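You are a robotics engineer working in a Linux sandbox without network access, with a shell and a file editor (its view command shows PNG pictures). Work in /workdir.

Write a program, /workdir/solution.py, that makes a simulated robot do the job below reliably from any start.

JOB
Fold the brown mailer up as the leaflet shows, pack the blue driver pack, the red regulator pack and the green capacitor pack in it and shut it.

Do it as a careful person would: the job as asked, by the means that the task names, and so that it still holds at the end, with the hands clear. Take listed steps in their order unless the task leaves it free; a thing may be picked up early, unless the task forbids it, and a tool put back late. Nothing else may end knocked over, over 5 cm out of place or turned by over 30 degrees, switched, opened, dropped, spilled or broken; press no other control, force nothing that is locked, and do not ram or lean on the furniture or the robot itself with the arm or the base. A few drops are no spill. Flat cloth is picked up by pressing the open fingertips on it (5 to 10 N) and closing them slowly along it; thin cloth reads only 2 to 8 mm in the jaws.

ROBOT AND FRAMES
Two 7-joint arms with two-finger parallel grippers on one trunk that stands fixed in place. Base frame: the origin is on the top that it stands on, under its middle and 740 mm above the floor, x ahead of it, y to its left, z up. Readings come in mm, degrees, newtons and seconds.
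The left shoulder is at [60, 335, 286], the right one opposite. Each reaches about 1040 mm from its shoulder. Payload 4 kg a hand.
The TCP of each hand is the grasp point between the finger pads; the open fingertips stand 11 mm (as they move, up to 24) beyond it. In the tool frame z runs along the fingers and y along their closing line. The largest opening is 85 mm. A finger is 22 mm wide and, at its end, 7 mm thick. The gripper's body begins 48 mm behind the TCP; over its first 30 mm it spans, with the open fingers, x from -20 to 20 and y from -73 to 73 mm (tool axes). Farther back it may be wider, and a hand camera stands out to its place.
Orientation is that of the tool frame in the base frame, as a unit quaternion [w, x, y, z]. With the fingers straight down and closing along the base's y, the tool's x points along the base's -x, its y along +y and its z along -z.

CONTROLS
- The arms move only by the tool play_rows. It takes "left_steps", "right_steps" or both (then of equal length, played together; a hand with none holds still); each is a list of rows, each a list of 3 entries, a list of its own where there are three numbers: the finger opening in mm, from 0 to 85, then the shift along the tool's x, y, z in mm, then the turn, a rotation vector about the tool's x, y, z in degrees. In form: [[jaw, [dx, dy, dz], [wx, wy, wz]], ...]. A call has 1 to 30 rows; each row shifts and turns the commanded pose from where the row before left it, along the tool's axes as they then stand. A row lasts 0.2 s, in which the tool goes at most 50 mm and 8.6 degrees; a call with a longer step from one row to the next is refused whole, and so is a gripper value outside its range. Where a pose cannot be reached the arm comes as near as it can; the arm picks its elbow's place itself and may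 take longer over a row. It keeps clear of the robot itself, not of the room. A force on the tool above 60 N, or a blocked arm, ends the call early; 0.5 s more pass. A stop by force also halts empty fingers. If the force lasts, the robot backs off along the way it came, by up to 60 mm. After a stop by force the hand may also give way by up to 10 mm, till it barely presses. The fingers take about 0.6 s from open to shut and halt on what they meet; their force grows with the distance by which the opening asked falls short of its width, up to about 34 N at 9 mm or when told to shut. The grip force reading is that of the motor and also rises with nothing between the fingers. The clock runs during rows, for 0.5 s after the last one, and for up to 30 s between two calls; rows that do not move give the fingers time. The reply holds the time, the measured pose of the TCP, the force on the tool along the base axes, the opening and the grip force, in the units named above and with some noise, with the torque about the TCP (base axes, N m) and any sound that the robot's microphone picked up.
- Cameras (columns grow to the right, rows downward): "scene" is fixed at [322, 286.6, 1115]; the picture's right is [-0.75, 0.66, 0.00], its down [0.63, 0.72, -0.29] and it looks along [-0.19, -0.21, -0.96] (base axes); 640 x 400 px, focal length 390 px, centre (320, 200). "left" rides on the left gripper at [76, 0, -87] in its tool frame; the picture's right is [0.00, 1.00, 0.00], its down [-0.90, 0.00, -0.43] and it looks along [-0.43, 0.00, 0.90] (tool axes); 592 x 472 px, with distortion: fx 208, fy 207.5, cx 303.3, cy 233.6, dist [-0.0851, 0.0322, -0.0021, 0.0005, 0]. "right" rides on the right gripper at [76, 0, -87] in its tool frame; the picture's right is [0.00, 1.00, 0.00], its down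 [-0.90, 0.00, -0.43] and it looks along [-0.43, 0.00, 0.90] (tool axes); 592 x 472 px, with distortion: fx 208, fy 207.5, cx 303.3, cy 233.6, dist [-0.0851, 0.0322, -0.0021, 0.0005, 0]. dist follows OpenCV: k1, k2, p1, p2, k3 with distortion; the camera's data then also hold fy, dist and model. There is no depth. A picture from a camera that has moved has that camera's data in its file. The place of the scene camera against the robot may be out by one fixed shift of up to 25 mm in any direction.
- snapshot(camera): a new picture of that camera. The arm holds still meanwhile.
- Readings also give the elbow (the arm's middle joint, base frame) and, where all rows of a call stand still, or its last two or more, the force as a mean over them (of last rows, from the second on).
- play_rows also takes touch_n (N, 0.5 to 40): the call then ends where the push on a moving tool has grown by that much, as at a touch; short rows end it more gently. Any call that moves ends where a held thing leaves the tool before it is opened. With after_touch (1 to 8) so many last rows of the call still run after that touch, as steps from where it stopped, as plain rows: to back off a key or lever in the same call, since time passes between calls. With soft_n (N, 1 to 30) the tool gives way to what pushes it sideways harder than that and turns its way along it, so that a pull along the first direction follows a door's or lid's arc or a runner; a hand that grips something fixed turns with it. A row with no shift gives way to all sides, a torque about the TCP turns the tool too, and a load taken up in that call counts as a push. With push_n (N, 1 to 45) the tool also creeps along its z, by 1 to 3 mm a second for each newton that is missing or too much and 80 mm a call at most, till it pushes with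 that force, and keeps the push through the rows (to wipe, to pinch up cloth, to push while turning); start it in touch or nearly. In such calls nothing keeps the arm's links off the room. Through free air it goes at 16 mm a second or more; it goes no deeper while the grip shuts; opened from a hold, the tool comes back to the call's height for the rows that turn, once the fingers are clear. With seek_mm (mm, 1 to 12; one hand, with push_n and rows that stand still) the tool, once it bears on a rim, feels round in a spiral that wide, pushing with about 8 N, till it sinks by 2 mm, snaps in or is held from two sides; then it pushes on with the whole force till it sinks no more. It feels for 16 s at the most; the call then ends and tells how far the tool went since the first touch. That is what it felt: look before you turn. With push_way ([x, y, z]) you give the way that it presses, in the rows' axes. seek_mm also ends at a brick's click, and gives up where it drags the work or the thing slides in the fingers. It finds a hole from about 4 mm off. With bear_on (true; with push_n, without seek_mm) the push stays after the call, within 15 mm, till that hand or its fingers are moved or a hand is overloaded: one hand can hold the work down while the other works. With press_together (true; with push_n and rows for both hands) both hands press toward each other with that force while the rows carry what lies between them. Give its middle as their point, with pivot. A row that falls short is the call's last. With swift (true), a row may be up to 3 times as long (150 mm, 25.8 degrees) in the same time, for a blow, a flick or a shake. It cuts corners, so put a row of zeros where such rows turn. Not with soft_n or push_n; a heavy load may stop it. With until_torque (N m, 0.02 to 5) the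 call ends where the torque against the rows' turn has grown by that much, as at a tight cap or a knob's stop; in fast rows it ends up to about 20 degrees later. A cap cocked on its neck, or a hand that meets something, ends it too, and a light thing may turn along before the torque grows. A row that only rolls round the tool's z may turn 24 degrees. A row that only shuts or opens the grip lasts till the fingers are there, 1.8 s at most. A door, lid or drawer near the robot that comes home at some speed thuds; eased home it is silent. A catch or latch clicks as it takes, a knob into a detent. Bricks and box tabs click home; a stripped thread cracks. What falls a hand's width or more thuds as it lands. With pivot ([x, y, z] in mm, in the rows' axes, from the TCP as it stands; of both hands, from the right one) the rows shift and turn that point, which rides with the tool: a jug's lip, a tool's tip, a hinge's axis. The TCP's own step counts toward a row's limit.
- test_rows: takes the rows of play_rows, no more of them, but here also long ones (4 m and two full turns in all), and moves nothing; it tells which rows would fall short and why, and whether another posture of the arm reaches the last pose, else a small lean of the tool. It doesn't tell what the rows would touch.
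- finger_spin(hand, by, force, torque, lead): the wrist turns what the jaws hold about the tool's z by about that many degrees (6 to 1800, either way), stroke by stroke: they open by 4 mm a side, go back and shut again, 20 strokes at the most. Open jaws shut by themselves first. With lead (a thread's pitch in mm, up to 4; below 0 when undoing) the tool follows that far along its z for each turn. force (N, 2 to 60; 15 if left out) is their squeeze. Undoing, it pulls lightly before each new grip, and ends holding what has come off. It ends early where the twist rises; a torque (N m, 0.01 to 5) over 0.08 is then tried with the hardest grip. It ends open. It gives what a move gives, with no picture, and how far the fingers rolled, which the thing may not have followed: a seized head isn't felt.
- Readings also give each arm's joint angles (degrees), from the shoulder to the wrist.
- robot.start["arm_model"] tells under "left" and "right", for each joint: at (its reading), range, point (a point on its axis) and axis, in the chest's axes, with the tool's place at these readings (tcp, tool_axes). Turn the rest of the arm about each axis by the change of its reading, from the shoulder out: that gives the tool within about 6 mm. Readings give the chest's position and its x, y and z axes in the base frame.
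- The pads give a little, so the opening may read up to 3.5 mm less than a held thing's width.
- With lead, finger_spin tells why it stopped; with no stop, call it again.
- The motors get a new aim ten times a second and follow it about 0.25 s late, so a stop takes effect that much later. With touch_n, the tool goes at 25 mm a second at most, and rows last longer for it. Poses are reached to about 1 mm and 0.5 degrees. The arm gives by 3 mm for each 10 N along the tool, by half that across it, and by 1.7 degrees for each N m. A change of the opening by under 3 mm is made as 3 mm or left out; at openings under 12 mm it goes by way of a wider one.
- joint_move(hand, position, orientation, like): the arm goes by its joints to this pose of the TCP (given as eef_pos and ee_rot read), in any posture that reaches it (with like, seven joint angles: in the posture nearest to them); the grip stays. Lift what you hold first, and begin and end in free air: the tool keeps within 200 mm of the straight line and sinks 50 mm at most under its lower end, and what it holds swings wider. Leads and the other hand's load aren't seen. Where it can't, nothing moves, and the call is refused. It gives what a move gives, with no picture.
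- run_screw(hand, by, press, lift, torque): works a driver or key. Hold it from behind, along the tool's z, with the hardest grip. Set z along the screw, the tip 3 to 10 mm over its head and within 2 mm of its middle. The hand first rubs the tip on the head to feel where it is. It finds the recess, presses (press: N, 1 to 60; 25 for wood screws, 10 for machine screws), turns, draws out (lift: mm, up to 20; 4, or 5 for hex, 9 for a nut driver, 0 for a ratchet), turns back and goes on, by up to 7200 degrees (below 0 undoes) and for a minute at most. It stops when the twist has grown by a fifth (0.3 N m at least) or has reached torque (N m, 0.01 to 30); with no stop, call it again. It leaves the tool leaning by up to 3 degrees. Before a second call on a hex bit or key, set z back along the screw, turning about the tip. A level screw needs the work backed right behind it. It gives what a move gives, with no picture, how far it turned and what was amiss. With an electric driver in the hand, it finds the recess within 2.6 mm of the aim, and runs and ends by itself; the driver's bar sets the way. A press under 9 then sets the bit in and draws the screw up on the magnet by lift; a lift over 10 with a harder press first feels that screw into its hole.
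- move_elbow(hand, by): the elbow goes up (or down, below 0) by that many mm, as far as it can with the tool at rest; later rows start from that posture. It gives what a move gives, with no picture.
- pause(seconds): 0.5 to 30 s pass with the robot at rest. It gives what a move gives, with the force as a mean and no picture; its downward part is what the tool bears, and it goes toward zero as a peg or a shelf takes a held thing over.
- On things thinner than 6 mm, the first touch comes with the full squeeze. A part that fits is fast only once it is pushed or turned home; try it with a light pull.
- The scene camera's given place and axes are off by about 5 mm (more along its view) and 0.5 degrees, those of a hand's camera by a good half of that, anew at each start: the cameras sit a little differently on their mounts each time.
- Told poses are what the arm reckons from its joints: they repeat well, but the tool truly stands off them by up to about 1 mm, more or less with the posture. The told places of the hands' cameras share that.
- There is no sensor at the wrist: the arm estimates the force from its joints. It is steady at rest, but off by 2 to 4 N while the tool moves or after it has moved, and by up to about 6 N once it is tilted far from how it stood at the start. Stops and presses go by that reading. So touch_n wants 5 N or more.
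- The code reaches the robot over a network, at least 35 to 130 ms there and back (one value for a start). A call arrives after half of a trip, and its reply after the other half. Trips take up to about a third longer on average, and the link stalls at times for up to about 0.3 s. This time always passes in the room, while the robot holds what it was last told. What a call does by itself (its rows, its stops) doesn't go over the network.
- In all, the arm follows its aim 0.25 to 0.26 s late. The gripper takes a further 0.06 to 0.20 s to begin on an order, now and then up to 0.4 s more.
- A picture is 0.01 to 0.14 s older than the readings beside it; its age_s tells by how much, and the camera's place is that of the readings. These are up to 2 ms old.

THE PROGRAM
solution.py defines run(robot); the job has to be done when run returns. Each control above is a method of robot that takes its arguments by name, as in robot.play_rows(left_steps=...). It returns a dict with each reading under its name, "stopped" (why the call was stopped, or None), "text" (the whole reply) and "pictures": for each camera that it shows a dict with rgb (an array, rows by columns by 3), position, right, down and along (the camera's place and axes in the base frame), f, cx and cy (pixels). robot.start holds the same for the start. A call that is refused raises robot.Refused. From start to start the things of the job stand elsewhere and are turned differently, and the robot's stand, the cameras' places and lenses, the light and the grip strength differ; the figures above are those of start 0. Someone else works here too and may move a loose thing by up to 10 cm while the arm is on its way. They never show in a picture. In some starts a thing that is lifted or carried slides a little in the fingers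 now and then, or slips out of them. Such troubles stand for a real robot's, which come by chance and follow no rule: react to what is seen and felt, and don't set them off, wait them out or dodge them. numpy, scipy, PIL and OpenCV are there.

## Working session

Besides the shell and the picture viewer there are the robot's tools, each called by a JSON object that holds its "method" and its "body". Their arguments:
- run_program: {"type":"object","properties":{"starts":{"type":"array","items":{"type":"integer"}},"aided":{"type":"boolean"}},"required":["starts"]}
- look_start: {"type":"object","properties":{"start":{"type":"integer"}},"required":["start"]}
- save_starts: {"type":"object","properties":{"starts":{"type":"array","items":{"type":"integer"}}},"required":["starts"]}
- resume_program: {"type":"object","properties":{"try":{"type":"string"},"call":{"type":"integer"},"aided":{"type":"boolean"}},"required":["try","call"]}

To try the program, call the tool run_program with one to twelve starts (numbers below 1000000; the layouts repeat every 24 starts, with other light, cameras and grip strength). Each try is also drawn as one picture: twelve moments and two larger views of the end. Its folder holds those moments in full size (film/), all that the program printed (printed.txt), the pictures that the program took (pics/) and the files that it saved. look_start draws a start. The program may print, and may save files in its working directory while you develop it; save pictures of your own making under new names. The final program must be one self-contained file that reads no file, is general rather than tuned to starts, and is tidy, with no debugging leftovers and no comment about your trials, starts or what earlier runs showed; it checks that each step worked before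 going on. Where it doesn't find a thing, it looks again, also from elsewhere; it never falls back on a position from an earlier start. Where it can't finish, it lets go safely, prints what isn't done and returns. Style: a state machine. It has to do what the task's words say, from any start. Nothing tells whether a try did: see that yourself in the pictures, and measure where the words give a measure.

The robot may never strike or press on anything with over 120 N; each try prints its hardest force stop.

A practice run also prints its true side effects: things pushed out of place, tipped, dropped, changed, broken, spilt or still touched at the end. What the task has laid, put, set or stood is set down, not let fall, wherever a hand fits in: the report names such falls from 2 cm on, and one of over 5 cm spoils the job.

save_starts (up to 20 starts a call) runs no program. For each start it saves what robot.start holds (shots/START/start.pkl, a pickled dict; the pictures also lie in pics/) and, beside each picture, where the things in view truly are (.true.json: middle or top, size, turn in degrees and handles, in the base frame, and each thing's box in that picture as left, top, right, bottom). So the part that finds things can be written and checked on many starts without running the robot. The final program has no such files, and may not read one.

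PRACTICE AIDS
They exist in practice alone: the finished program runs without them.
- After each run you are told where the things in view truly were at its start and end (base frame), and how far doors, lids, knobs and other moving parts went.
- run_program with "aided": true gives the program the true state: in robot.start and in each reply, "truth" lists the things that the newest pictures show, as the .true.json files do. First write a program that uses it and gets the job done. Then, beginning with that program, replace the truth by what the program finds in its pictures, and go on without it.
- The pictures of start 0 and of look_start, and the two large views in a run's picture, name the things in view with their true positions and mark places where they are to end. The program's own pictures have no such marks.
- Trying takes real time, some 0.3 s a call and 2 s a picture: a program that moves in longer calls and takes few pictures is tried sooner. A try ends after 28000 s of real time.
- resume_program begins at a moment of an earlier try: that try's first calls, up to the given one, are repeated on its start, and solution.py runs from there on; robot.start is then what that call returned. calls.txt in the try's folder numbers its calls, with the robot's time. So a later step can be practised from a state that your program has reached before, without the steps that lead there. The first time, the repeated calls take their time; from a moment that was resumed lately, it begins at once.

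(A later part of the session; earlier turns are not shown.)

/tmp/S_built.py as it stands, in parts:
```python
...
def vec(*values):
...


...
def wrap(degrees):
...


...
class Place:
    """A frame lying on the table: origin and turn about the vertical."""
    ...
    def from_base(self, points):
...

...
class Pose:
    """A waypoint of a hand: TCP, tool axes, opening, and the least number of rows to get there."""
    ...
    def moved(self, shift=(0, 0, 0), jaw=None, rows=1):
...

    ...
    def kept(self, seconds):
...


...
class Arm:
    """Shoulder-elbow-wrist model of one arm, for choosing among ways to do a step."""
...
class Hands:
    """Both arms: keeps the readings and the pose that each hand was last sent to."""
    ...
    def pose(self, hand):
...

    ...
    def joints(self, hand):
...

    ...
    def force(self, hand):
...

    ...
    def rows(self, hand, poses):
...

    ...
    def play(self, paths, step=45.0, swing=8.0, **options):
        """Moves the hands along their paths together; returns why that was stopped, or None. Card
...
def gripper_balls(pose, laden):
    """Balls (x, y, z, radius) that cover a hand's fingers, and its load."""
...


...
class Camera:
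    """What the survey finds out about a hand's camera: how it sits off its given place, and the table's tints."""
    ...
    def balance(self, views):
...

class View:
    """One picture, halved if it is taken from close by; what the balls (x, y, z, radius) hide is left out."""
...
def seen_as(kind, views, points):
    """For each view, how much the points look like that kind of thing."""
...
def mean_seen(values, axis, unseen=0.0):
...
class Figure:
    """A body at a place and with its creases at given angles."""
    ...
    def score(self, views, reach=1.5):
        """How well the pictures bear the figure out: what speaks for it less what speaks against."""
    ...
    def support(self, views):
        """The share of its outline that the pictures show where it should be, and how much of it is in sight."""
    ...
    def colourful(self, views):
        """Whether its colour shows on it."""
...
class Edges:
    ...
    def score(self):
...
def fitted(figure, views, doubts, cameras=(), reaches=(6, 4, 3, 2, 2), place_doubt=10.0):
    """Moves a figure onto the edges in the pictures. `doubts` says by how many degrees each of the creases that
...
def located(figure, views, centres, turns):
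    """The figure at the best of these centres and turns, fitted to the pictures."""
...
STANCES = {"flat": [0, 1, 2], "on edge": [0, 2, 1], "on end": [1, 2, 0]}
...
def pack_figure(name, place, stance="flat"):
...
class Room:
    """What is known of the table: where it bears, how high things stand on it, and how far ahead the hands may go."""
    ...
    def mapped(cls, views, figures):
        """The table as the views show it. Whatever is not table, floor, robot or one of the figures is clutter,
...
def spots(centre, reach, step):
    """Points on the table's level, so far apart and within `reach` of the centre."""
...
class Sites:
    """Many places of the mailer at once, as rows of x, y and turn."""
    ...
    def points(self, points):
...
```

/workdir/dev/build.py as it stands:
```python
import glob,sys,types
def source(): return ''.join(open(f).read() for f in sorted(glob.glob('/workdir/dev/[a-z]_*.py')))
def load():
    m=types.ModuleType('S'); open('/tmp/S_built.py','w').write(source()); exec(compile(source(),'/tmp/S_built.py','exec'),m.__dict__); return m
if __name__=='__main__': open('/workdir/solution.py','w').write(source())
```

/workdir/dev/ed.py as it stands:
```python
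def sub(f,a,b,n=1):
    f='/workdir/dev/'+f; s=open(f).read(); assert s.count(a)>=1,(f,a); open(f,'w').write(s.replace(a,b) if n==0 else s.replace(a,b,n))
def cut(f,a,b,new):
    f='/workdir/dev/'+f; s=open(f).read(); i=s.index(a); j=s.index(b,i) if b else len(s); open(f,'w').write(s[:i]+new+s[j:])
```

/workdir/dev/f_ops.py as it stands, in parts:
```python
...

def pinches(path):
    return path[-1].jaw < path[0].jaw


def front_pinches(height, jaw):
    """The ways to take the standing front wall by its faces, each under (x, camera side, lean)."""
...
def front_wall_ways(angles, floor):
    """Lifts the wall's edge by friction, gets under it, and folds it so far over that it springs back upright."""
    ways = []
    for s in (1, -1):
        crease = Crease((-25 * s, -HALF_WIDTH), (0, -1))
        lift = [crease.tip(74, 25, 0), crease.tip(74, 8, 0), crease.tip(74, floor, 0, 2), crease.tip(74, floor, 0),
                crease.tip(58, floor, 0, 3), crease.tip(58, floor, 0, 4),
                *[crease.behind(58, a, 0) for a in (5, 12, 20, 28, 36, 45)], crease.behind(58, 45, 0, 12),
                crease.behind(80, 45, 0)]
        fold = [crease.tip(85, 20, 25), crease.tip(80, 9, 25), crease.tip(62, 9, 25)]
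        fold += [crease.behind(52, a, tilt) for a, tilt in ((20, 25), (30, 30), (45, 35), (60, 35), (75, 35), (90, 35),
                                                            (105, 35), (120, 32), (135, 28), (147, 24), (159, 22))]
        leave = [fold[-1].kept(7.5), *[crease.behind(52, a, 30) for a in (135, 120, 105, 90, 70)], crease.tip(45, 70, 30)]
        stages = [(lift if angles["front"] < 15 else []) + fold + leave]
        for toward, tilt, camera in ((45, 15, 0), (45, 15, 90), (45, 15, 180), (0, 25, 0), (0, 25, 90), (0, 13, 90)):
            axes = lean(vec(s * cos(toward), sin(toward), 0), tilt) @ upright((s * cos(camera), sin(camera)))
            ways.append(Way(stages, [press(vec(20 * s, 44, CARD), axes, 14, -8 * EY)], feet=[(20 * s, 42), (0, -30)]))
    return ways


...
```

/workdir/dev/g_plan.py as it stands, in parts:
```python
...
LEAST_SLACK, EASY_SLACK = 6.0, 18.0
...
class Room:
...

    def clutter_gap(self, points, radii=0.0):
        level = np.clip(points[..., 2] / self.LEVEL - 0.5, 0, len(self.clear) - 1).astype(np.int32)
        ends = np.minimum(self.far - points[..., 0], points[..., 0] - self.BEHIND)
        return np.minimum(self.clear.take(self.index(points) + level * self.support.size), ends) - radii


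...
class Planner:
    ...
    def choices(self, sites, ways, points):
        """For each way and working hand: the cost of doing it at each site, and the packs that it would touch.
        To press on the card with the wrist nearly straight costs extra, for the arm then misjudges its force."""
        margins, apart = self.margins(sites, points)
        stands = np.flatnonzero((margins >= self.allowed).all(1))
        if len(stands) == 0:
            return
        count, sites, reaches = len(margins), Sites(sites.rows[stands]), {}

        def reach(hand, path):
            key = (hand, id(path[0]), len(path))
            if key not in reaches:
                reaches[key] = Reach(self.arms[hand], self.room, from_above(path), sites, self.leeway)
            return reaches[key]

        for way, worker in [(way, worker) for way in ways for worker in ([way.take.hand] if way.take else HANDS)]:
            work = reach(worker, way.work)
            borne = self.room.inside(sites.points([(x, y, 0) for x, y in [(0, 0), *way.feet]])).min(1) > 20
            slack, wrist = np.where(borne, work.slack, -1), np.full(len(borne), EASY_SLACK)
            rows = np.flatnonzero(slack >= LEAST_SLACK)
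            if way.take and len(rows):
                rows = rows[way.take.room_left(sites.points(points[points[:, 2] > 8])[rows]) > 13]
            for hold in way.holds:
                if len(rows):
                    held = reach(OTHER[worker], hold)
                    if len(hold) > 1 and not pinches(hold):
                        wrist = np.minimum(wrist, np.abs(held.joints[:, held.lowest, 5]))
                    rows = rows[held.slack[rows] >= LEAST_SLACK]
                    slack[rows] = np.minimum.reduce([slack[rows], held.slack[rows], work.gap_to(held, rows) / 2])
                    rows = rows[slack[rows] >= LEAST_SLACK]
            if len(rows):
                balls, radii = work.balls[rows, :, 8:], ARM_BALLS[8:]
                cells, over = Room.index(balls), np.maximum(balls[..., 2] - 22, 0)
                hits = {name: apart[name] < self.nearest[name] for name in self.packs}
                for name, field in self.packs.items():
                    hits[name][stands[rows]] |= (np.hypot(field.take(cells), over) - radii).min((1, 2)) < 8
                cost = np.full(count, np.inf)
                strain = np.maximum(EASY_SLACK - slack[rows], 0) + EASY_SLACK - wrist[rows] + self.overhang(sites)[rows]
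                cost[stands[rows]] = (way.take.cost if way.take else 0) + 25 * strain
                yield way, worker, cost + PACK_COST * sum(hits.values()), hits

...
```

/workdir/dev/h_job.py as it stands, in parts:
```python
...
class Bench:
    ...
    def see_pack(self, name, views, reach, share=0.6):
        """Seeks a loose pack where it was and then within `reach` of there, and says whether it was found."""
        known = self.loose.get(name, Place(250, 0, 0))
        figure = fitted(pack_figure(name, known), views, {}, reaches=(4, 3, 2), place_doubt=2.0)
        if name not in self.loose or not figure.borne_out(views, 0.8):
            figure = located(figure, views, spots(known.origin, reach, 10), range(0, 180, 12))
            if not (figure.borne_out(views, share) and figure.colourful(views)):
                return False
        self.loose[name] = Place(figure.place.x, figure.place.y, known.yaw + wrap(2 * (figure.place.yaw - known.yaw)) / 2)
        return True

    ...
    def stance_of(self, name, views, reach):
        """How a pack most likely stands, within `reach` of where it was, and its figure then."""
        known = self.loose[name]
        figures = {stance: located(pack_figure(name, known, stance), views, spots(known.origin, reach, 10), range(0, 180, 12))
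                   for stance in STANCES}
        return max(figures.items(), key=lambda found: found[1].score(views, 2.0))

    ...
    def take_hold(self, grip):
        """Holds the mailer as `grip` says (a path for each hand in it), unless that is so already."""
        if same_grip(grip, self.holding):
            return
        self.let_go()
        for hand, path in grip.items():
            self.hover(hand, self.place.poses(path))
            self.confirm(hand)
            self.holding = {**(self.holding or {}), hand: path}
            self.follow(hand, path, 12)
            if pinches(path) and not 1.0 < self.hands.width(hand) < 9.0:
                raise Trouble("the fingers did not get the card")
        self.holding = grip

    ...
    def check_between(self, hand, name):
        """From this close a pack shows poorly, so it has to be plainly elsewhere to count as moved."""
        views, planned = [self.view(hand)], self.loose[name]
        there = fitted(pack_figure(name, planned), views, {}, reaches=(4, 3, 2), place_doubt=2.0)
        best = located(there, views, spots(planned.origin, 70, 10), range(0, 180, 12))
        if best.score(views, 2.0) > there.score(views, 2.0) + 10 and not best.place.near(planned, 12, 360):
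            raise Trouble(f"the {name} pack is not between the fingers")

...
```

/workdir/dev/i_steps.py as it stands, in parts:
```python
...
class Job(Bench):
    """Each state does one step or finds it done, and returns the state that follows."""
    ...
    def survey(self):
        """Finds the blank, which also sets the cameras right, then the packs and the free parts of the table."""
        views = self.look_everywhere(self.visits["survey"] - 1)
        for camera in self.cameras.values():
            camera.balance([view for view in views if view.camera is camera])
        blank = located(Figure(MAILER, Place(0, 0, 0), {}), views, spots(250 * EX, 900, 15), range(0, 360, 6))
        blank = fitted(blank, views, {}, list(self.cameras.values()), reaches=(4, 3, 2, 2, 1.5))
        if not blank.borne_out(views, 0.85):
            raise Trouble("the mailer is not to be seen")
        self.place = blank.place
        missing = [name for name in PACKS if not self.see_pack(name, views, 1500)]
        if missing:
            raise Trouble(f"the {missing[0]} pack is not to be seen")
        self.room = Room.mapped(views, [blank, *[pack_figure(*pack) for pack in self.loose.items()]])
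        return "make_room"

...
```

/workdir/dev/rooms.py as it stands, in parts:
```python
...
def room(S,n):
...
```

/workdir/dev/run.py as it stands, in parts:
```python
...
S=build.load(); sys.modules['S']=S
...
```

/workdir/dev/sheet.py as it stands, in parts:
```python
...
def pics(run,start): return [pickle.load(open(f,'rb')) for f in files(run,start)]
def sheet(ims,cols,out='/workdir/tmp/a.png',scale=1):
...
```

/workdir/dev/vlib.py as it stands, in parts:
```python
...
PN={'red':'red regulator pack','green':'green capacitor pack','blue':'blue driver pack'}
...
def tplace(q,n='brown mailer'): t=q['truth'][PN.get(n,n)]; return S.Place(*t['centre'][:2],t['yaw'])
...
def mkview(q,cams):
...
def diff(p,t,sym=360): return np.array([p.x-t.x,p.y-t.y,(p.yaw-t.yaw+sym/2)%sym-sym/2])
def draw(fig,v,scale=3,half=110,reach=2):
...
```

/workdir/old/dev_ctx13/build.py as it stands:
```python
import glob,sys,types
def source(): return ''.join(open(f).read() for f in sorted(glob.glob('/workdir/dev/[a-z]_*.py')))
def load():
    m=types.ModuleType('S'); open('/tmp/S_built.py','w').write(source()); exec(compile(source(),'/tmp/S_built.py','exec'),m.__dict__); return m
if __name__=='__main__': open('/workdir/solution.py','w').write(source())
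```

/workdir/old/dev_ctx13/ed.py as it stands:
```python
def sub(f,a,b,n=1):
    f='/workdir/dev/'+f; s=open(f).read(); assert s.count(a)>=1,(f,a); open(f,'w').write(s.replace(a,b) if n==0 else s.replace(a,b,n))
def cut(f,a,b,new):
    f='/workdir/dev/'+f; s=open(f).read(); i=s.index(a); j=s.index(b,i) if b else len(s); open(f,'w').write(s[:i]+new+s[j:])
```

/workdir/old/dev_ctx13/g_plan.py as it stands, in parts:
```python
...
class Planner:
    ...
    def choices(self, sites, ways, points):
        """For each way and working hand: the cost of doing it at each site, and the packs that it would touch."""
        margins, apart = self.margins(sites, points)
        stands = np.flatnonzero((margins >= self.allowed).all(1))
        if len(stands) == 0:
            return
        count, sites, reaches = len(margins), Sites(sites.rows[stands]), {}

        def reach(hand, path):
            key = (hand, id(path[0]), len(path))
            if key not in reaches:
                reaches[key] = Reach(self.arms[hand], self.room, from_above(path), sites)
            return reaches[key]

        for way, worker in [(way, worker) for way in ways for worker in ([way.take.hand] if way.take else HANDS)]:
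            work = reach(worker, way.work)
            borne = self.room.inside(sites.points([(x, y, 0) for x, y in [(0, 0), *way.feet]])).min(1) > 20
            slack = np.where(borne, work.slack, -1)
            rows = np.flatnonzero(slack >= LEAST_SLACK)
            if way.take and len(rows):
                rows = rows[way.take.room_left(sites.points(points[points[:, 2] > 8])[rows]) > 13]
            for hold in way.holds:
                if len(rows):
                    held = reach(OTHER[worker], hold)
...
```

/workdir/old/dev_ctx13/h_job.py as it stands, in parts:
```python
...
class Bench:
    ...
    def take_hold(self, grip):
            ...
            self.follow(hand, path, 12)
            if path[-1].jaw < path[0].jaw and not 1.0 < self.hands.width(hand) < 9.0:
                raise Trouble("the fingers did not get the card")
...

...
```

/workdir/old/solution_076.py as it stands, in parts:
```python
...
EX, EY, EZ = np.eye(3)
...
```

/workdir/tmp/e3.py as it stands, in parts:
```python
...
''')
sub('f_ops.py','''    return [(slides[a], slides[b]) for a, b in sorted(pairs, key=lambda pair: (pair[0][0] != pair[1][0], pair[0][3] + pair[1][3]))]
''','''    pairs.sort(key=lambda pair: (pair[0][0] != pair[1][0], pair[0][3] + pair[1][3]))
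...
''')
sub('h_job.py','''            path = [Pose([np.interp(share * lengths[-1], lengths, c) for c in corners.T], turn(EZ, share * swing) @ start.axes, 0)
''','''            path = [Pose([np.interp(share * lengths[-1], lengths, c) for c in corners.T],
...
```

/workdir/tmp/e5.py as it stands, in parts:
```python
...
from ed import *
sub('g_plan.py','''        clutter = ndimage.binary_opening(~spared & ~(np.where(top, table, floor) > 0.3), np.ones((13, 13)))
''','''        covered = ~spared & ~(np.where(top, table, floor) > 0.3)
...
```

```bash
cd /workdir && cat > solution.py <<'E'
import sys; sys.path.insert(0,'/workdir/dev')
from run import *
def run(robot):
    H=S.Hands(robot,{h:S.Arm(h,pickle.load(open('/workdir/shots/0/start.pkl','rb'))) for h in S.HANDS})
    P=S.Place(181,98,71); h='left'; top=H.aim[h].moved(jaw=0)
    def show(tag,st): print(tag,np.round(P.from_base(H.pose(h).at),1).tolist(),'F',np.round(H.force(h)@P.axes,1).tolist(),'j',H.joints(h)[4:],(st or '')[:30])
    print(P.from_base(top.at),-top.axes[:,2]@P.axes*57)
    pull=P.axes@S.vec(0,-8,0)
    H.play({h:[top.moved((0,0,-73))]},12)
    for z in (-80,-87,-94): show(z,H.play({h:[top.moved((0,0,z))]}))
    for k in (1,2,3): show('pull',H.play({h:[top.moved(S.vec(0,0,-94)+pull*k/3)]}))
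    show('rest',H.play({h:[H.aim[h].kept(1)]}))
    H.play({h:[top.moved((0,0,-73))]},12)
    show('fast',H.play({h:[top.moved((0,0,-94),rows=3),top.moved(S.vec(0,0,-94)+pull,rows=3)]}))
    H.play({h:[top.moved((0,0,-73))]},12)
    show('slow',H.play({h:[top.moved((0,0,-91),rows=3),top.moved(S.vec(0,0,-91)+pull,rows=6)]}))
E
```

```text
(no output)
```

{"method": "resume_program", "body": {"try": "076_start264", "call": 107}}

```text
start 264: the program ran to its end; ended at 210 s after 12 calls; force stops 1, the hardest at 60 N; side effects: spares box is still touched; picture: runs/077_start264/film.png
truly, at the start (base frame, mm): brown mailer middle [181.0, 98.0, 2.0], turned 71.0 degrees; blue driver pack middle [194.0, -206.0, 11.0], turned -6.0 degrees; brown mailer inside top [177.0, 100.0, 3.0], turned 71.0 degrees; red regulator pack middle [234.0, 477.0, 11.0], turned 129.0 degrees; green capacitor pack middle [15.0, -207.0, 11.0], turned -74.0 degrees; brown mailer front wall middle [268.0, 68.0, 2.0], turned to 0.0 degrees (shut 90.0, open 0.0); brown mailer left front ear middle [227.0, -46.0, 2.0], turned to -0.0 degrees (shut 90.0, open 0.0); brown mailer right front ear middle [307.0, 182.0, 2.0], turned to -0.0 degrees (shut 90.0, open 0.0); brown mailer left outer wall middle [137.0, -26.0, 2.0], turned to -0.0 degrees (shut 90.0, open 0.0); brown mailer right outer wall middle [225.0, 223.0, 2.0], turned to -0.0 degrees (shut 90.0, open 0.0); brown mailer left wall top middle [125.0, -61.0, 2.0], turned to 0.0 degrees (shut 90.0, open 0.0); brown mailer right wall top middle [237.0, 258.0, 2.0], turned to 0.0 degrees (shut 90.0, open 0.0); brown mailer left inner wall middle [113.0, -95.0, 2.0], turned to 0.0 degrees (shut 90.0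, open 0.0); brown mailer back wall middle [94.0, 129.0, 2.0], turned to -0.0 degrees (shut 90.0, open 0.0); brown mailer right inner wall middle [249.0, 292.0, 2.0], turned to 0.0 degrees (shut 90.0, open 0.0); brown mailer left back ear middle [55.0, 14.0, 2.0], turned to 0.0 degrees (shut 90.0, open 0.0)
truly, at the end (base frame, mm): brown mailer middle [187.0, 96.0, 2.0], turned 71.0 degrees; blue driver pack middle [194.0, -206.0, 11.0], turned -6.0 degrees; brown mailer inside top [183.0, 97.0, 3.0], turned 71.0 degrees; red regulator pack middle [234.0, 477.0, 11.0], turned 129.0 degrees; green capacitor pack middle [0.0, 541.0, 11.0], turned -30.0 degrees; brown mailer back wall middle [100.0, 126.0, 2.0], turned to 0.0 degrees (shut 90.0, open 0.0); brown mailer left outer wall middle [143.0, -29.0, 2.0], turned to 0.2 degrees (shut 90.0, open 0.0); brown mailer lid middle [14.0, 156.0, 2.0], turned to -0.0 degrees (shut 90.0, open 0.0); brown mailer front wall middle [274.0, 65.0, 2.0], turned to 0.1 degrees (shut 90.0, open 0.0); brown mailer right back ear middle [141.0, 240.0, 2.0], turned to 0.0 degrees (shut 90.0, open 0.0); brown mailer left wall top middle [131.0, -64.0, 2.0], turned to -0.0 degrees (shut 90.0, open 0.0); brown mailer right outer wall middle [231.0, 220.0, 2.0], turned to 0.0 degrees (shut 90.0, open 0.0); brown mailer left lid wing middle [-23.0, 51.0, 2.0], turned to 0.0 degrees (shut 90.0, open 0.0); brown mailer left front ear middle [233.0, -49.0, 2.0], turned to 0.0 degrees (shut 90.0, open 0.0); brown mailer left inner wall middle [119.0, -98.0, 2.0], turned to -0.0 degrees (shut 90.0, open 0.0); brown mailer right lid wing middle [51.0, 262.0, 2.0], turned to 0.0 degrees (shut 90.0, open 0.0)
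truly, parts that move: brown mailer front wall turns from 90 (shut) to 0 (open) degrees: 0 at the start, 0 to 0.1 on the way, 0.1 at the end; brown mailer left front ear turns from 90 (shut) to 0 (open) degrees: -0 at the start, -0 to -0 on the way, 0 at the end; brown mailer right front ear turns from 90 (shut) to 0 (open) degrees: -0 at the start, -0 to -0 on the way, -0 at the end; brown mailer left outer wall turns from 90 (shut) to 0 (open) degrees: -0 at the start, -0 to 0.3 on the way, 0.2 at the end; brown mailer right outer wall turns from 90 (shut) to 0 (open) degrees: -0 at the start, -0 to -0 on the way, 0 at the end; brown mailer left wall top turns from 90 (shut) to 0 (open) degrees: 0 at the start, 0 to 0 on the way, -0 at the end; brown mailer right wall top turns from 90 (shut) to 0 (open) degrees: 0 at the start, 0 to 0 on the way, 0 at the end; brown mailer left inner wall turns from 90 (shut) to 0 (open) degrees: 0 at the start, 0 to 0 on the way, -0 at the end
[-24.  43. 108.] [-13.   0.  56.]
-80 [-23.0, 43.2, 27.0] F [-1.6, -2.5, 1.2] j [ 16.  26. 104.] 
-87 [-23.4, 43.0, 26.3] F [-0.4, -1.9, 17.2] j [ 16.  25. 104.] 
-94 [-23.4, 43.1, 26.1] F [0.8, -1.3, 34.9] j [ 16.  26. 104.] 
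pull [-23.4, 42.9, 26.0] F [-0.3, 6.3, 36.4] j [ 16.  26. 104.] 
pull [-23.5, 42.8, 26.1] F [-1.6, 12.0, 36.6] j [ 16.  26. 104.] 
pull [-24.5, 41.2, 26.6] F [-2.3, -0.7, 4.9] j [ 16.  26. 104.] stopped in row 1 (left hand): 
rest [-24.4, 41.2, 26.6] F [-2.5, -0.8, 4.7] j [ 16.  26. 104.] 
fast [-23.3, 41.2, 25.7] F [-1.9, 14.8, 40.2] j [ 16.  27. 104.] 
slow [-23.7, 39.6, 26.1] F [-2.8, 11.4, 30.0] j [ 17.  27. 103.]
```

```bash
cd /workdir && cat > solution.py <<'E'
import sys; sys.path.insert(0,'/workdir/dev')
from run import *
def run(robot):
    H=S.Hands(robot,{h:S.Arm(h,pickle.load(open('/workdir/shots/0/start.pkl','rb'))) for h in S.HANDS})
    P=S.Place(181,98,71); h='left'; top=H.aim[h].moved(jaw=0)
    pull=P.axes@S.vec(0,-8,0)
    for depth in (9,14,17):
        out=[]
        for k in range(10):
            side=P.axes@S.vec(3*(k//2),-4,0)
            H.play({h:[top.moved(side+S.vec(0,0,-75))]},12)
            z=S.vec(0,0,-80-depth)+side
            st=H.play({h:[top.moved(z,rows=3),top.moved(z+pull*(-1)**k,rows=3)]})
            out.append('STOP'+st[15:17] if st else '%.0f'%np.linalg.norm(H.force(h)))
        print(depth,*out)
    H.play({h:[top]},12)
E
```

```text
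(no output)
```

{"method": "resume_program", "body": {"try": "076_start264", "call": 107}}

```text
start 264: the program ran to its end; ended at 280 s after 61 calls; force stops 4, the hardest at 60 N; side effects: spares box is still touched; picture: runs/078_start264/film.png
truly, at the start (base frame, mm): brown mailer middle [181.0, 98.0, 2.0], turned 71.0 degrees; blue driver pack middle [194.0, -206.0, 11.0], turned -6.0 degrees; brown mailer inside top [177.0, 100.0, 3.0], turned 71.0 degrees; red regulator pack middle [234.0, 477.0, 11.0], turned 129.0 degrees; green capacitor pack middle [15.0, -207.0, 11.0], turned -74.0 degrees; brown mailer front wall middle [268.0, 68.0, 2.0], turned to 0.0 degrees (shut 90.0, open 0.0); brown mailer left front ear middle [227.0, -46.0, 2.0], turned to -0.0 degrees (shut 90.0, open 0.0); brown mailer right front ear middle [307.0, 182.0, 2.0], turned to -0.0 degrees (shut 90.0, open 0.0); brown mailer left outer wall middle [137.0, -26.0, 2.0], turned to -0.0 degrees (shut 90.0, open 0.0); brown mailer right outer wall middle [225.0, 223.0, 2.0], turned to -0.0 degrees (shut 90.0, open 0.0); brown mailer left wall top middle [125.0, -61.0, 2.0], turned to 0.0 degrees (shut 90.0, open 0.0); brown mailer right wall top middle [237.0, 258.0, 2.0], turned to 0.0 degrees (shut 90.0, open 0.0); brown mailer left inner wall middle [113.0, -95.0, 2.0], turned to 0.0 degrees (shut 90.0, open 0.0); brown mailer back wall middle [94.0, 129.0, 2.0], turned to -0.0 degrees (shut 90.0, open 0.0); brown mailer right inner wall middle [249.0, 292.0, 2.0], turned to 0.0 degrees (shut 90.0, open 0.0); brown mailer left back ear middle [55.0, 14.0, 2.0], turned to 0.0 degrees (shut 90.0, open 0.0)
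truly, at the end (base frame, mm): brown mailer middle [178.0, 93.0, 2.0], turned 69.0 degrees; blue driver pack middle [194.0, -206.0, 11.0], turned -6.0 degrees; brown mailer inside top [174.0, 95.0, 3.0], turned 69.0 degrees; red regulator pack middle [234.0, 477.0, 11.0], turned 129.0 degrees; green capacitor pack middle [0.0, 541.0, 11.0], turned -30.0 degrees; brown mailer back wall middle [92.0, 126.0, 2.0], turned to 0.1 degrees (shut 90.0, open 0.0); brown mailer left back ear middle [50.0, 12.0, 2.0], turned to 0.1 degrees (shut 90.0, open 0.0); brown mailer left outer wall middle [131.0, -30.0, 2.0], turned to 0.2 degrees (shut 90.0, open 0.0); brown mailer front wall middle [264.0, 61.0, 2.0], turned to 0.1 degrees (shut 90.0, open 0.0); brown mailer right back ear middle [136.0, 239.0, 2.0], turned to 0.4 degrees (shut 90.0, open 0.0); brown mailer lid middle [7.0, 158.0, 2.0], turned to -0.1 degrees (shut 90.0, open 0.0); brown mailer right outer wall middle [225.0, 217.0, 2.0], turned to 0.0 degrees (shut 90.0, open 0.0); brown mailer left wall top middle [118.0, -65.0, 2.0], turned to -0.1 degrees (shut 90.0, open 0.0); brown mailer left front ear middle [220.0, -52.0, 2.0], turned to 0.2 degrees (shut 90.0, open 0.0); brown mailer left lid wing middle [-33.0, 54.0, 2.0], turned to 0.0 degrees (shut 90.0, open 0.0); brown mailer right wall top middle [238.0, 251.0, 2.0], turned to -0.0 degrees (shut 90.0, open 0.0)
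truly, parts that move: brown mailer front wall turns from 90 (shut) to 0 (open) degrees: 0 at the start, 0 to 0.1 on the way, 0.1 at the end; brown mailer left front ear turns from 90 (shut) to 0 (open) degrees: -0 at the start, -0 to 0.2 on the way, 0.2 at the end; brown mailer right front ear turns from 90 (shut) to 0 (open) degrees: -0 at the start, -0 to -0 on the way, 0 at the end; brown mailer left outer wall turns from 90 (shut) to 0 (open) degrees: -0 at the start, -0 to 0.6 on the way, 0.2 at the end; brown mailer right outer wall turns from 90 (shut) to 0 (open) degrees: -0 at the start, -0 to 0.2 on the way, 0 at the end; brown mailer left wall top turns from 90 (shut) to 0 (open) degrees: 0 at the start, -0.1 to 0 on the way, -0.1 at the end; brown mailer right wall top turns from 90 (shut) to 0 (open) degrees: 0 at the start, 0 to 0 on the way, -0 at the end; brown mailer left inner wall turns from 90 (shut) to 0 (open) degrees: 0 at the start, 0 to 0 on the way, -0 at the end
9 22 23 22 23 21 23 20 23 20 19
14 36 35 STOP6  STOP6  43 40 43 41 42 40
17 51 49 49 48 50 48 49 48 49 49
```

```bash
cd /workdir && cat > tmp/e6.py <<'E'
import sys; sys.path.insert(0,'/workdir/dev')
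from ed import *
sub('g_plan.py','''        """For each way and working hand: the cost of doing it at each site, and the packs that it would touch.
        To press on the card with the wrist nearly straight costs extra, for the arm then misjudges its force."""
''','''        """For each way and working hand: the cost of doing it at each site, and the packs that it would touch."""
''')
sub('g_plan.py','''            slack, wrist = np.where(borne, work.slack, -1), np.full(len(borne), EASY_SLACK)
''','''            slack = np.where(borne, work.slack, -1)
''')
sub('g_plan.py','''                    if len(hold) > 1 and not pinches(hold):
                        wrist = np.minimum(wrist, np.abs(held.joints[:, held.lowest, 5]))
''','')
sub('g_plan.py',' + EASY_SLACK - wrist[rows]','')
sub('f_ops.py','''def pinches(path):
    return path[-1].jaw < path[0].jaw


''','')
sub('h_job.py','if pinches(path) and not','if path[-1].jaw < path[0].jaw and not')
sub('f_ops.py','axes, 14, -8 * EY)','axes, 10, -8 * EY)')
E
python3 tmp/e6.py && python3 dev/build.py && python3 dev/lint.py | head -1; diff old/solution_076.py solution.py; (timeout 500 dev/py dev/mock.py 1 25 49 2 26 50 74 4 28 9 33 10 34 18 21 45 3 14) 2>&1 | sort -n > tmp/mock_rooms.txt; cut -c1-150 tmp/mock_rooms.txt; grep "TROUBLE\|SLACK" tmp/mock_rooms.txt
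```

```text
long lines [] lines 2241
845,848d844
< def pinches(path):
<     return path[-1].jaw < path[0].jaw
< 
< 
909c905
<             ways.append(Way(stages, [press(vec(20 * s, 44, CARD), axes, 14, -8 * EY)], feet=[(20 * s, 42), (0, -30)]))
---
>             ways.append(Way(stages, [press(vec(20 * s, 44, CARD), axes, 10, -8 * EY)], feet=[(20 * s, 42), (0, -30)]))
1190,1191c1186,1188
<             spared |= cKDTree(figure.points[:, :2]).query(cells[..., :2])[0] < (65 if figure.body is MAILER else 25)
<         clutter = ndimage.binary_opening(~spared & ~(np.where(top, table, floor) > 0.3), np.ones((13, 13)))
---
>             spared |= ndimage.binary_fill_holes(cKDTree(figure.points[:, :2]).query(cells[..., :2])[0] < 25)
>         covered = ~spared & ~(np.where(top, table, floor) > 0.3)
>         clutter = ndimage.binary_dilation(ndimage.binary_opening(covered, np.ones((13, 13))), iterations=3, mask=covered)
1339,1340c1336
<         """For each way and working hand: the cost of doing it at each site, and the packs that it would touch.
<         To press on the card with the wrist nearly straight costs extra, for the arm then misjudges its force."""
---
>         """For each way and working hand: the cost of doing it at each site, and the packs that it would touch."""
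1356c1352
<             slack, wrist = np.where(borne, work.slack, -1), np.full(len(borne), EASY_SLACK)
---
>             slack = np.where(borne, work.slack, -1)
1363,1364d1358
<                     if len(hold) > 1 and not pinches(hold):
<                         wrist = np.minimum(wrist, np.abs(held.joints[:, held.lowest, 5]))
1375c1369
<                 strain = np.maximum(EASY_SLACK - slack[rows], 0) + EASY_SLACK - wrist[rows] + self.overhang(sites)[rows]
---
>                 strain = np.maximum(EASY_SLACK - slack[rows], 0) + self.overhang(sites)[rows]
1792c1786
<             if pinches(path) and not 1.0 < self.hands.width(hand) < 9.0:
---
>             if path[-1].jaw < path[0].jaw and not 1.0 < self.hands.width(hand) < 9.0:
 1 t=1015 calls=305 cpu=14 mem=360 [b>180,480]J[r>0,-570] fr:r6*1(313,-168,3) ba:l1*1(315,-268,3) ea:l0*1(355,-289,79) ea:l1*1(391,-289,-49) si:r0*1(2
 2 t=1005 calls=311 cpu=13 mem=380 J[b>90,480][g>240,420] fr:r6*1(331,-247,1) ba:r2*2(251,-85,-142) ea:r0*1(233,-125,143) ea:l0*1(334,-301,89) si:r0*1
 3 t=808 calls=250 cpu=9 mem=415  fr:l3 ba:r5*1(301,-74,-178) ea:r1*1(301,-112,152) ea:l0*1(342,-113,77) si:l1 si:r0*1(340,-114,94) pa:r0 pa:r3 pa:r0 
 4 t=939 calls=286 cpu=13 mem=415  fr:l3*1(356,267,-159)J[r>0,-600] ba:r6*1(381,303,172) ea:r0*1(380,262,90) ea:l0*1(376,62,81) si:l0*1(355,42,95) si:
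 9 t=826 calls=255 cpu=9 mem=415  fr:r0 ba:l1*1(323,-56,-4) ea:r1*1(302,-56,-43) ea:r0*1(341,6,106) si:r0 si:l0*1(341,1,90) pa:l1 pa:r1 pa:r0 fl:r15*1
10 t=892 calls=274 cpu=8 mem=434 [b>180,-420][g>270,-330] fr:l5 ba:l1*1(257,21,-10) ea:l0*1(255,79,19) ea:r1*1(291,-62,110) si:r0 si:l1*1(310,-66,82) 
14 t=845 calls=264 cpu=10 mem=434 J[g>150,-510] fr:r6 ba:l1*1(325,-66,-4) ea:r1*1(308,-66,-42) ea:r1*1(309,-44,114) si:r0 si:l0*1(310,-46,84) pa:l0J p
18 t=801 calls=254 cpu=10 mem=434  fr:l8 ba:l1*1(271,31,-10) ea:l0*1(271,71,19) ea:r0*1(350,171,103) si:r1*1(370,171,102) si:l0*1(372,173,87) pa:l0J p
21 t=858 calls=264 cpu=14 mem=415  fr:r2 ba:l1*1(331,-113,3) ea:r0*1(333,-113,-43) ea:l1*1(374,-112,-86) si:r0*1(355,-154,-65) si:l0*1(357,187,-110) p
25 t=1012 calls=301 cpu=14 mem=360 [b>180,480]J[r>0,-570] fr:r6*1(313,-169,10) ba:l1*1(316,-267,2) ea:l0*1(336,-286,77) ea:l1*1(396,-270,-45) si:r0*1(
26 t=1006 calls=310 cpu=14 mem=386 J[b>90,480][g>240,420] fr:r6*1(349,-249,-6) ba:r2*2(269,-90,-143) ea:r1*1(267,-129,134) ea:l0*1(368,-291,95) si:r0*
28 t=965 calls=288 cpu=13 mem=434  fr:l3*1(356,267,-160)J[r>0,-600] ba:r5*1(334,306,178) ea:r0*1(335,281,96) ea:r1*1(398,258,-137) si:l0*1(359,256,-85
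33 t=843 calls=253 cpu=9 mem=415  fr:r0 ba:l1*1(324,-78,3) ea:r1*1(303,-77,-43) ea:r0*1(343,0,107) si:r0 si:l0*1(346,1,85) pa:l1 pa:r1 pa:r0 fl:l4*1(3
34 t=887 calls=275 cpu=9 mem=415 [b>180,-420][g>270,-330] fr:l5 ba:l1*1(258,20,-15) ea:l0*1(259,80,22) ea:r1*1(281,-57,113) si:r0 si:l1*1(303,-60,83) 
45 t=822 calls=248 cpu=12 mem=434  fr:r2 ba:l1*1(346,-119,3) ea:r0*1(325,-121,-36) ea:r0*1(324,-105,107) si:r0 si:l0*1(319,-109,84) pa:r4 pa:r2 pa:r5 
49 t=1037 calls=309 cpu=15 mem=374 [b>180,480]J[r>0,-570] fr:r6*1(314,-168,3) ba:l1*1(315,-268,3) ea:l0*1(337,-289,78) ea:r0*1(360,-144,101) si:r0*1(3
50 t=1028 calls=315 cpu=15 mem=388 J[b>90,480][g>240,420] fr:r6*1(351,-246,-6) ba:r2*2(248,-107,-141) ea:r0*1(247,-108,141) ea:l0*1(346,-307,95) si:r0
74 t=1034 calls=317 cpu=15 mem=397 J[b>90,480][g>240,420] fr:r6*1(331,-246,1) ba:r2*2(252,-88,-143) ea:r0*1(252,-106,135) ea:l0*1(335,-308,90) si:r0*1
```

```bash
cd /workdir && cat runs/076_start264/pics/003_left.json | head -c 900; echo; cat > tmp/rs.py <<'E'
# survey of a real-file run from its saved pictures (no arm masks)
import sys,json,glob; sys.path.insert(0,'/workdir/dev')
from vlib import *
def views(run,a,b):
    cams={h:S.Camera() for h in S.HANDS}; V=[]
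    for f in [f for f in sorted(glob.glob(f'/workdir/runs/{run}/pics/*.png')) if '/000_' not in f][a:b]:
        d=json.load(open(f[:-4]+'.json')); h='left' if 'left' in f else 'right'; d['rgb']=cv2.imread(f)[:,:,::-1]
        r,dn,al=(np.array(d[k]) for k in('right','down','along')); A=np.column_stack([r,dn,al])@np.array([[0,1,0],[-.903,0,-.43],[-.43,0,.903]])
        at=np.array(d['position'])-A@S.CAMERA_PLACE
        V.append(S.View(d,cams[h],np.vstack([S.POST_BALLS,S.gripper_balls(S.Pose(at,A,85),False)])))
    for c in cams.values(): c.balance([v for v in V if v.camera is c])
    return V,cams
if __name__=='__main__':
  for a in (0,16):
    V,cams=views('076_start264',a,a+16)
    b=S.fitted(S.Figure(S.MAILER,S.Place(181,98,71),{}),V,{},list(cams.values()),reaches=(4,3,2,2,1.5))
    f=S.located(S.pack_figure('blue',S.Place(0,0,0)),V,S.spots(S.vec(250,0,0),1500,10),range(0,180,12))
    g=S.fitted(S.pack_figure('blue',S.Place(194,-206,-6)),V,{},reaches=(4,3,2),place_doubt=2.)
    for x in(f,g): print(x.place.x,x.place.y,x.place.yaw,x.support(V),x.colourful(V),x.score(V,2.))
    print([(round(s,2),n) for s,n in (g.support([v]) for v in V)])
    if a==0: sheet([draw(g,v,4,35) for v in V if g.support([v])[1]>20][:8],4,scale=1.0)
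E
dev/py tmp/rs.py
```

```text
619.9756228826553 -889.7648327087987 95.98798056480905 (np.float64(0.0), 173) True -10.416301481008682
193.3403280228571 -204.6036673595931 -5.135115533970921 (np.float64(0.9786135693208122), 1356) True 927.5991245808757
[(np.float64(0.99), 76), (np.float64(1.0), 49), (np.float64(0.96), 51), (np.float64(0.0), 0), (np.float64(0.99), 119), (np.float64(0.98), 115), (np.float64(0.97), 94), (np.float64(0.98), 92), (np.float64(1.0), 76), (np.float64(0.96), 49), (np.float64(0.99), 92), (np.float64(0.99), 90), (np.float64(0.91), 119), (np.float64(0.99), 119), (np.float64(0.99), 115), (np.float64(0.99), 100)]
192.83038655241452 -204.83754153959094 -5.132574872586138 (np.float64(0.9823129251693998), 1470) True 1004.94664402389
192.82571098238606 -204.9433839582671 -5.318811960193155 (np.float64(0.9822888283372055), 1468) True 1005.0812359211006
[(np.float64(1.0), 90), (np.float64(0.95), 38), (np.float64(0.96), 91), (np.float64(0.0), 0), (np.float64(0.97), 117), (np.float64(0.99), 107), (np.float64(0.99), 108), (np.float64(0.98), 117), (np.float64(1.0), 90), (np.float64(0.98), 93), (np.float64(0.99), 93), (np.float64(0.97), 79), (np.float64(0.99), 119), (np.float64(0.98), 118), (np.float64(0.98), 93), (np.float64(0.98), 115)]cat: runs/076_start264/pics/003_left.json: No such file or directory
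```

View /workdir/tmp/a.png

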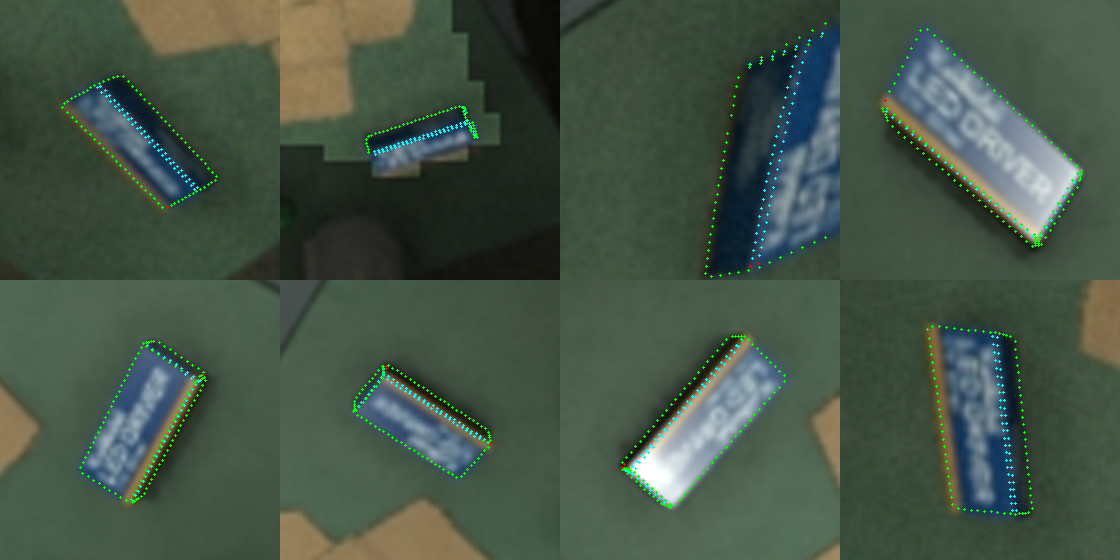

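```bash
cd /workdir && cat > tmp/rank.py <<'E'
import sys; sys.path.insert(0,'/workdir/dev'); sys.path.insert(0,'/workdir/tmp')
from vlib import *
import rs
def ranks(name,V,centres,true):
    fig=S.pack_figure(name,S.Place(0,0,0)); body=fig.body; local=fig
    inside, outside = local.points - 2 * body.step * local.out, local.points + 3 * body.step * local.out
    outside = outside[S.cKDTree(np.vstack([local.points, inside])[:, :2]).query(outside[:, :2])[0] > 2.8 * body.step]
    inside, outside = (points[::len(points) // 70 + 1] for points in (inside, outside))
    centres=centres[np.argsort(-S.mean_seen(S.seen_as(body.colour,V,centres[:,None]+body.core),(0,2)))]
    r1=np.flatnonzero(np.linalg.norm(centres-true,axis=1)<12)[0]; centres=centres[:250]
    sites=S.Sites([(x,y,a) for x,y,_ in centres for a in range(0,180,12)])
    worth=S.mean_seen(S.mean_seen(S.seen_as(body.colour,V,sites.points(inside)),0,.3),1)-.6*S.mean_seen(S.mean_seen(S.seen_as(body.kind,V,sites.points(outside)),0,.3),1)
    for k in range(20):
        row=sites.rows[worth.argmax()]
        if np.linalg.norm(row[:2]-true[:2])<15: break
        worth[(np.abs(sites.rows[:,:2]-row[:2]).max(1)<25)&(np.abs(S.wrap(sites.rows[:,2]-row[2]))<25)]=-1
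    return r1,k
def one(r):
    run,st=r.split('_start'); st=int(st)
    if run=='076':
        V,cams=rs.views(r,0,16); M=S.Place(181,98,71); T={'blue':S.vec(194,-206,0),'red':S.vec(234,477,0),'green':S.vec(15,-207,0)}
    else:
        P=pics(run,st)[:16]; cams={h:S.Camera() for h in S.HANDS}; V=[mkview(q,cams) for q in P]
        for c in cams.values(): c.balance([v for v in V if v.camera is c])
        M=tplace(P[-1]); T={n:tplace(P[-1],n).origin for n in PN}
    b=S.fitted(S.Figure(S.MAILER,M,{}),V,{},list(cams.values()),reaches=(4,3,2))
    R=S.Room.mapped(V,[b]); sp=S.spots(S.vec(250,0,0),1500,10); on=sp[R.inside(sp)>0]; o=''
    for n in PN:
        a,c=ranks(n,V,sp,T[n]),ranks(n,V,on,T[n])
        if a[0]>15 or a[1] or c[0]>15 or c[1]: o+=' %s %d/%d -> %d/%d'%(n,*a,*c)
    if o: print(r,st%24,o,flush=True)
if __name__=='__main__':
    from multiprocessing import Pool
    L=['076_start264']+[d.split('/')[-1] for p in('055','056','063','071','072','050') for d in sorted(glob.glob(f'/workdir/runs/{p}_*')) if len(glob.glob(d+'/pic_*'))>=17]
    print(len(L)); Pool(2).map(one,L,1)
E
time timeout 570 dev/py tmp/rank.py
```

```text
51
076_start264 0  blue 263/19 -> 0/0
055_start144 0  blue 377/19 -> 0/0
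055_start151 7  green 23/0 -> 23/0
055_start166 22  blue 231/0 -> 4/0
056_start168 0  blue 34/0 -> 0/0
056_start169 1  blue 67/0 -> 1/0
056_start173 5  green 25/0 -> 21/0
056_start177 9  blue 17/0 -> 5/0
056_start190 22  green 16/0 -> 16/0 blue 223/13 -> 3/0
063_start178 10  blue 21/0 -> 4/0
063_start179 11  green 39/0 -> 37/0
063_start183 15  green 22/0 -> 22/0
063_start184 16  blue 67/0 -> 2/0
071_start232 16  blue 92/0 -> 3/0
071_start237 21  green 19/0 -> 19/0
071_start240 0  blue 140/0 -> 1/0
072_start238 22  blue 264/19 -> 3/0
072_start245 5  green 52/0 -> 44/0
072_start247 7  green 20/0 -> 20/0
050_start121 1  blue 36/0 -> 1/0
050_start125 5  green 41/0 -> 38/0
050_start127 7  green 28/0 -> 28/0
050_start130 10  blue 73/0 -> 5/0
050_start136 16  blue 75/0 -> 2/0
050_start142 22  blue 276/19 -> 3/0
real	2m2.790s
user	3m19.677s
sys	0m12.900s
```

```bash
cd /workdir && cat > tmp/e7.py <<'E'
import sys; sys.path.insert(0,'/workdir/dev')
from ed import *
sub('g_plan.py','''    def clutter_gap(self''','''    def spots(self, centre, reach):
        """Points on the table where a pack could lie, within `reach` of the centre."""
        near = spots(centre, reach, 10)
        return near[self.inside(near) > -10]

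    def clutter_gap(self''')
sub('h_job.py','spots(known.origin, reach, 10), range(0, 180, 12))\n            if not','self.room.spots(known.origin, reach), range(0, 180, 12))\n            if not')
sub('h_job.py','''        known = self.loose[name]
        figures = {stance: located(pack_figure(name, known, stance), views, spots(known.origin, reach, 10), range(0, 180, 12))
                   for stance in STANCES}
''','''        known = self.loose[name]
        near = self.room.spots(known.origin, reach)
        figures = {stance: located(pack_figure(name, known, stance), views, near, range(0, 180, 12)) for stance in STANCES}
''')
sub('h_job.py','spots(planned.origin, 70, 10)','self.room.spots(planned.origin, 70)')
sub('i_steps.py','''        self.place = blank.place
''','''        self.place, self.room = blank.place, Room.mapped(views, [blank])
''')
E
python3 tmp/e7.py && grep -n "spots(" dev/[a-z]_*.py | cut -c1-150; cat > tmp/tsurv.py <<'E'
# the real survey() on saved views
import sys; sys.path.insert(0,'/workdir/dev'); sys.path.insert(0,'/workdir/tmp')
from vlib import *
import rs,collections
def one(r):
    run,st=r.split('_start'); st=int(st)
    j=S.Job.__new__(S.Job); j.loose={}; j.visits=collections.Counter(survey=1)
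    if run=='076':
        V,cams=rs.views(r,0,16); M=S.Place(181,98,71); T={'blue':S.Place(194,-206,-6),'red':S.Place(234,477,129),'green':S.Place(15,-207,-74)}
    else:
        P=pics(run,st)[:16]; cams={h:S.Camera() for h in S.HANDS}; V=[mkview(q,cams) for q in P]; M=tplace(P[-1]); T={n:tplace(P[-1],n) for n in PN}
    j.cameras=cams; j.look_everywhere=lambda a:V; t=time.process_time()
    try: j.survey()
    except S.Trouble as e: print(r,e); return 99
    e=max(np.abs(diff(j.place,M)).max(),*[np.abs(diff(j.loose[n],T[n],180)).max() for n in PN])
    if e>3: print(r,e)
    return e,time.process_time()-t
if __name__=='__main__':
    from multiprocessing import Pool
    L=['076_start264']+[d.split('/')[-1] for p in('055','056','063','071','072','050') for d in sorted(glob.glob(f'/workdir/runs/{p}_*')) if len(glob.glob(d+'/pic_*'))>=17]
    r=Pool(2).map(one,L,1); print(len(r),np.max([x for x in r if x!=99],0))
E
time timeout 570 dev/py tmp/tsurv.py
```

```text
dev/g_plan.py:60:    def spots(self, centre, reach):
dev/g_plan.py:62:        near = spots(centre, reach, 10)
dev/g_plan.py:71:def spots(centre, reach, step):
dev/h_job.py:159:            found = [located(self.figure(outcome), views, spots(self.place.origin, reach, 15), range(0, 360, 6))
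dev/h_job.py:198:            figure = located(figure, views, self.room.spots(known.origin, reach), range(0, 180, 12))
dev/h_job.py:217:        near = self.room.spots(known.origin, reach)
dev/h_job.py:382:        best = located(there, views, self.room.spots(planned.origin, 70), range(0, 180, 12))
dev/i_steps.py:62:        blank = located(Figure(MAILER, Place(0, 0, 0), {}), views, spots(250 * EX, 900, 15), range(0, 360, 6))
51 [ 4.1 10.2]
real	4m31.236s
user	7m54.724s
sys	0m31.837s
```

```bash
cd /workdir && cat > tmp/tsurv2.py <<'E'
from tsurv import *
if __name__=='__main__':
    from multiprocessing import Pool
    L=['076_start264','055_start144','072_start238','050_start142','056_start190','055_start166','071_start240','072_start245','063_start179','050_start130']
    for a,b in zip(L,Pool(2).map(one,L,1)): print(a,b if b==99 else np.round(b,1))
E
cd tmp && ../dev/py tsurv2.py; cd ..; dev/py dev/mock.py 0 22 | cut -c1-80; python3 dev/build.py; python3 dev/lint.py | head -1; python3 -c "import solution"; md5sum solution.py; cp solution.py old/solution_079.py
```

```text
076_start264 [1.7 9.6]
055_start144 [1.  9.3]
072_start238 [1.8 9.4]
050_start142 [1.3 9.8]
056_start190 [2.1 9.3]
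055_start166 [2.  9.2]
071_start240 [1.6 9.3]
072_start245 [2.5 9.6]
063_start179 [1.5 9.5]
050_start130 [1.  9.4]
 0 t=947 calls=284 cpu=13 mem=215 J[g>0,540] fr:l11 ba:l1*1(200,97,-34) ea:l0*1(
22 t=960 calls=296 cpu=14 mem=214 [b>180,270][g>150,-570] fr:r2 ba:r5*1(199,-112
long lines [] lines 2246
22ec949c855e144ed3e6b45341a4b716  solution.py
```

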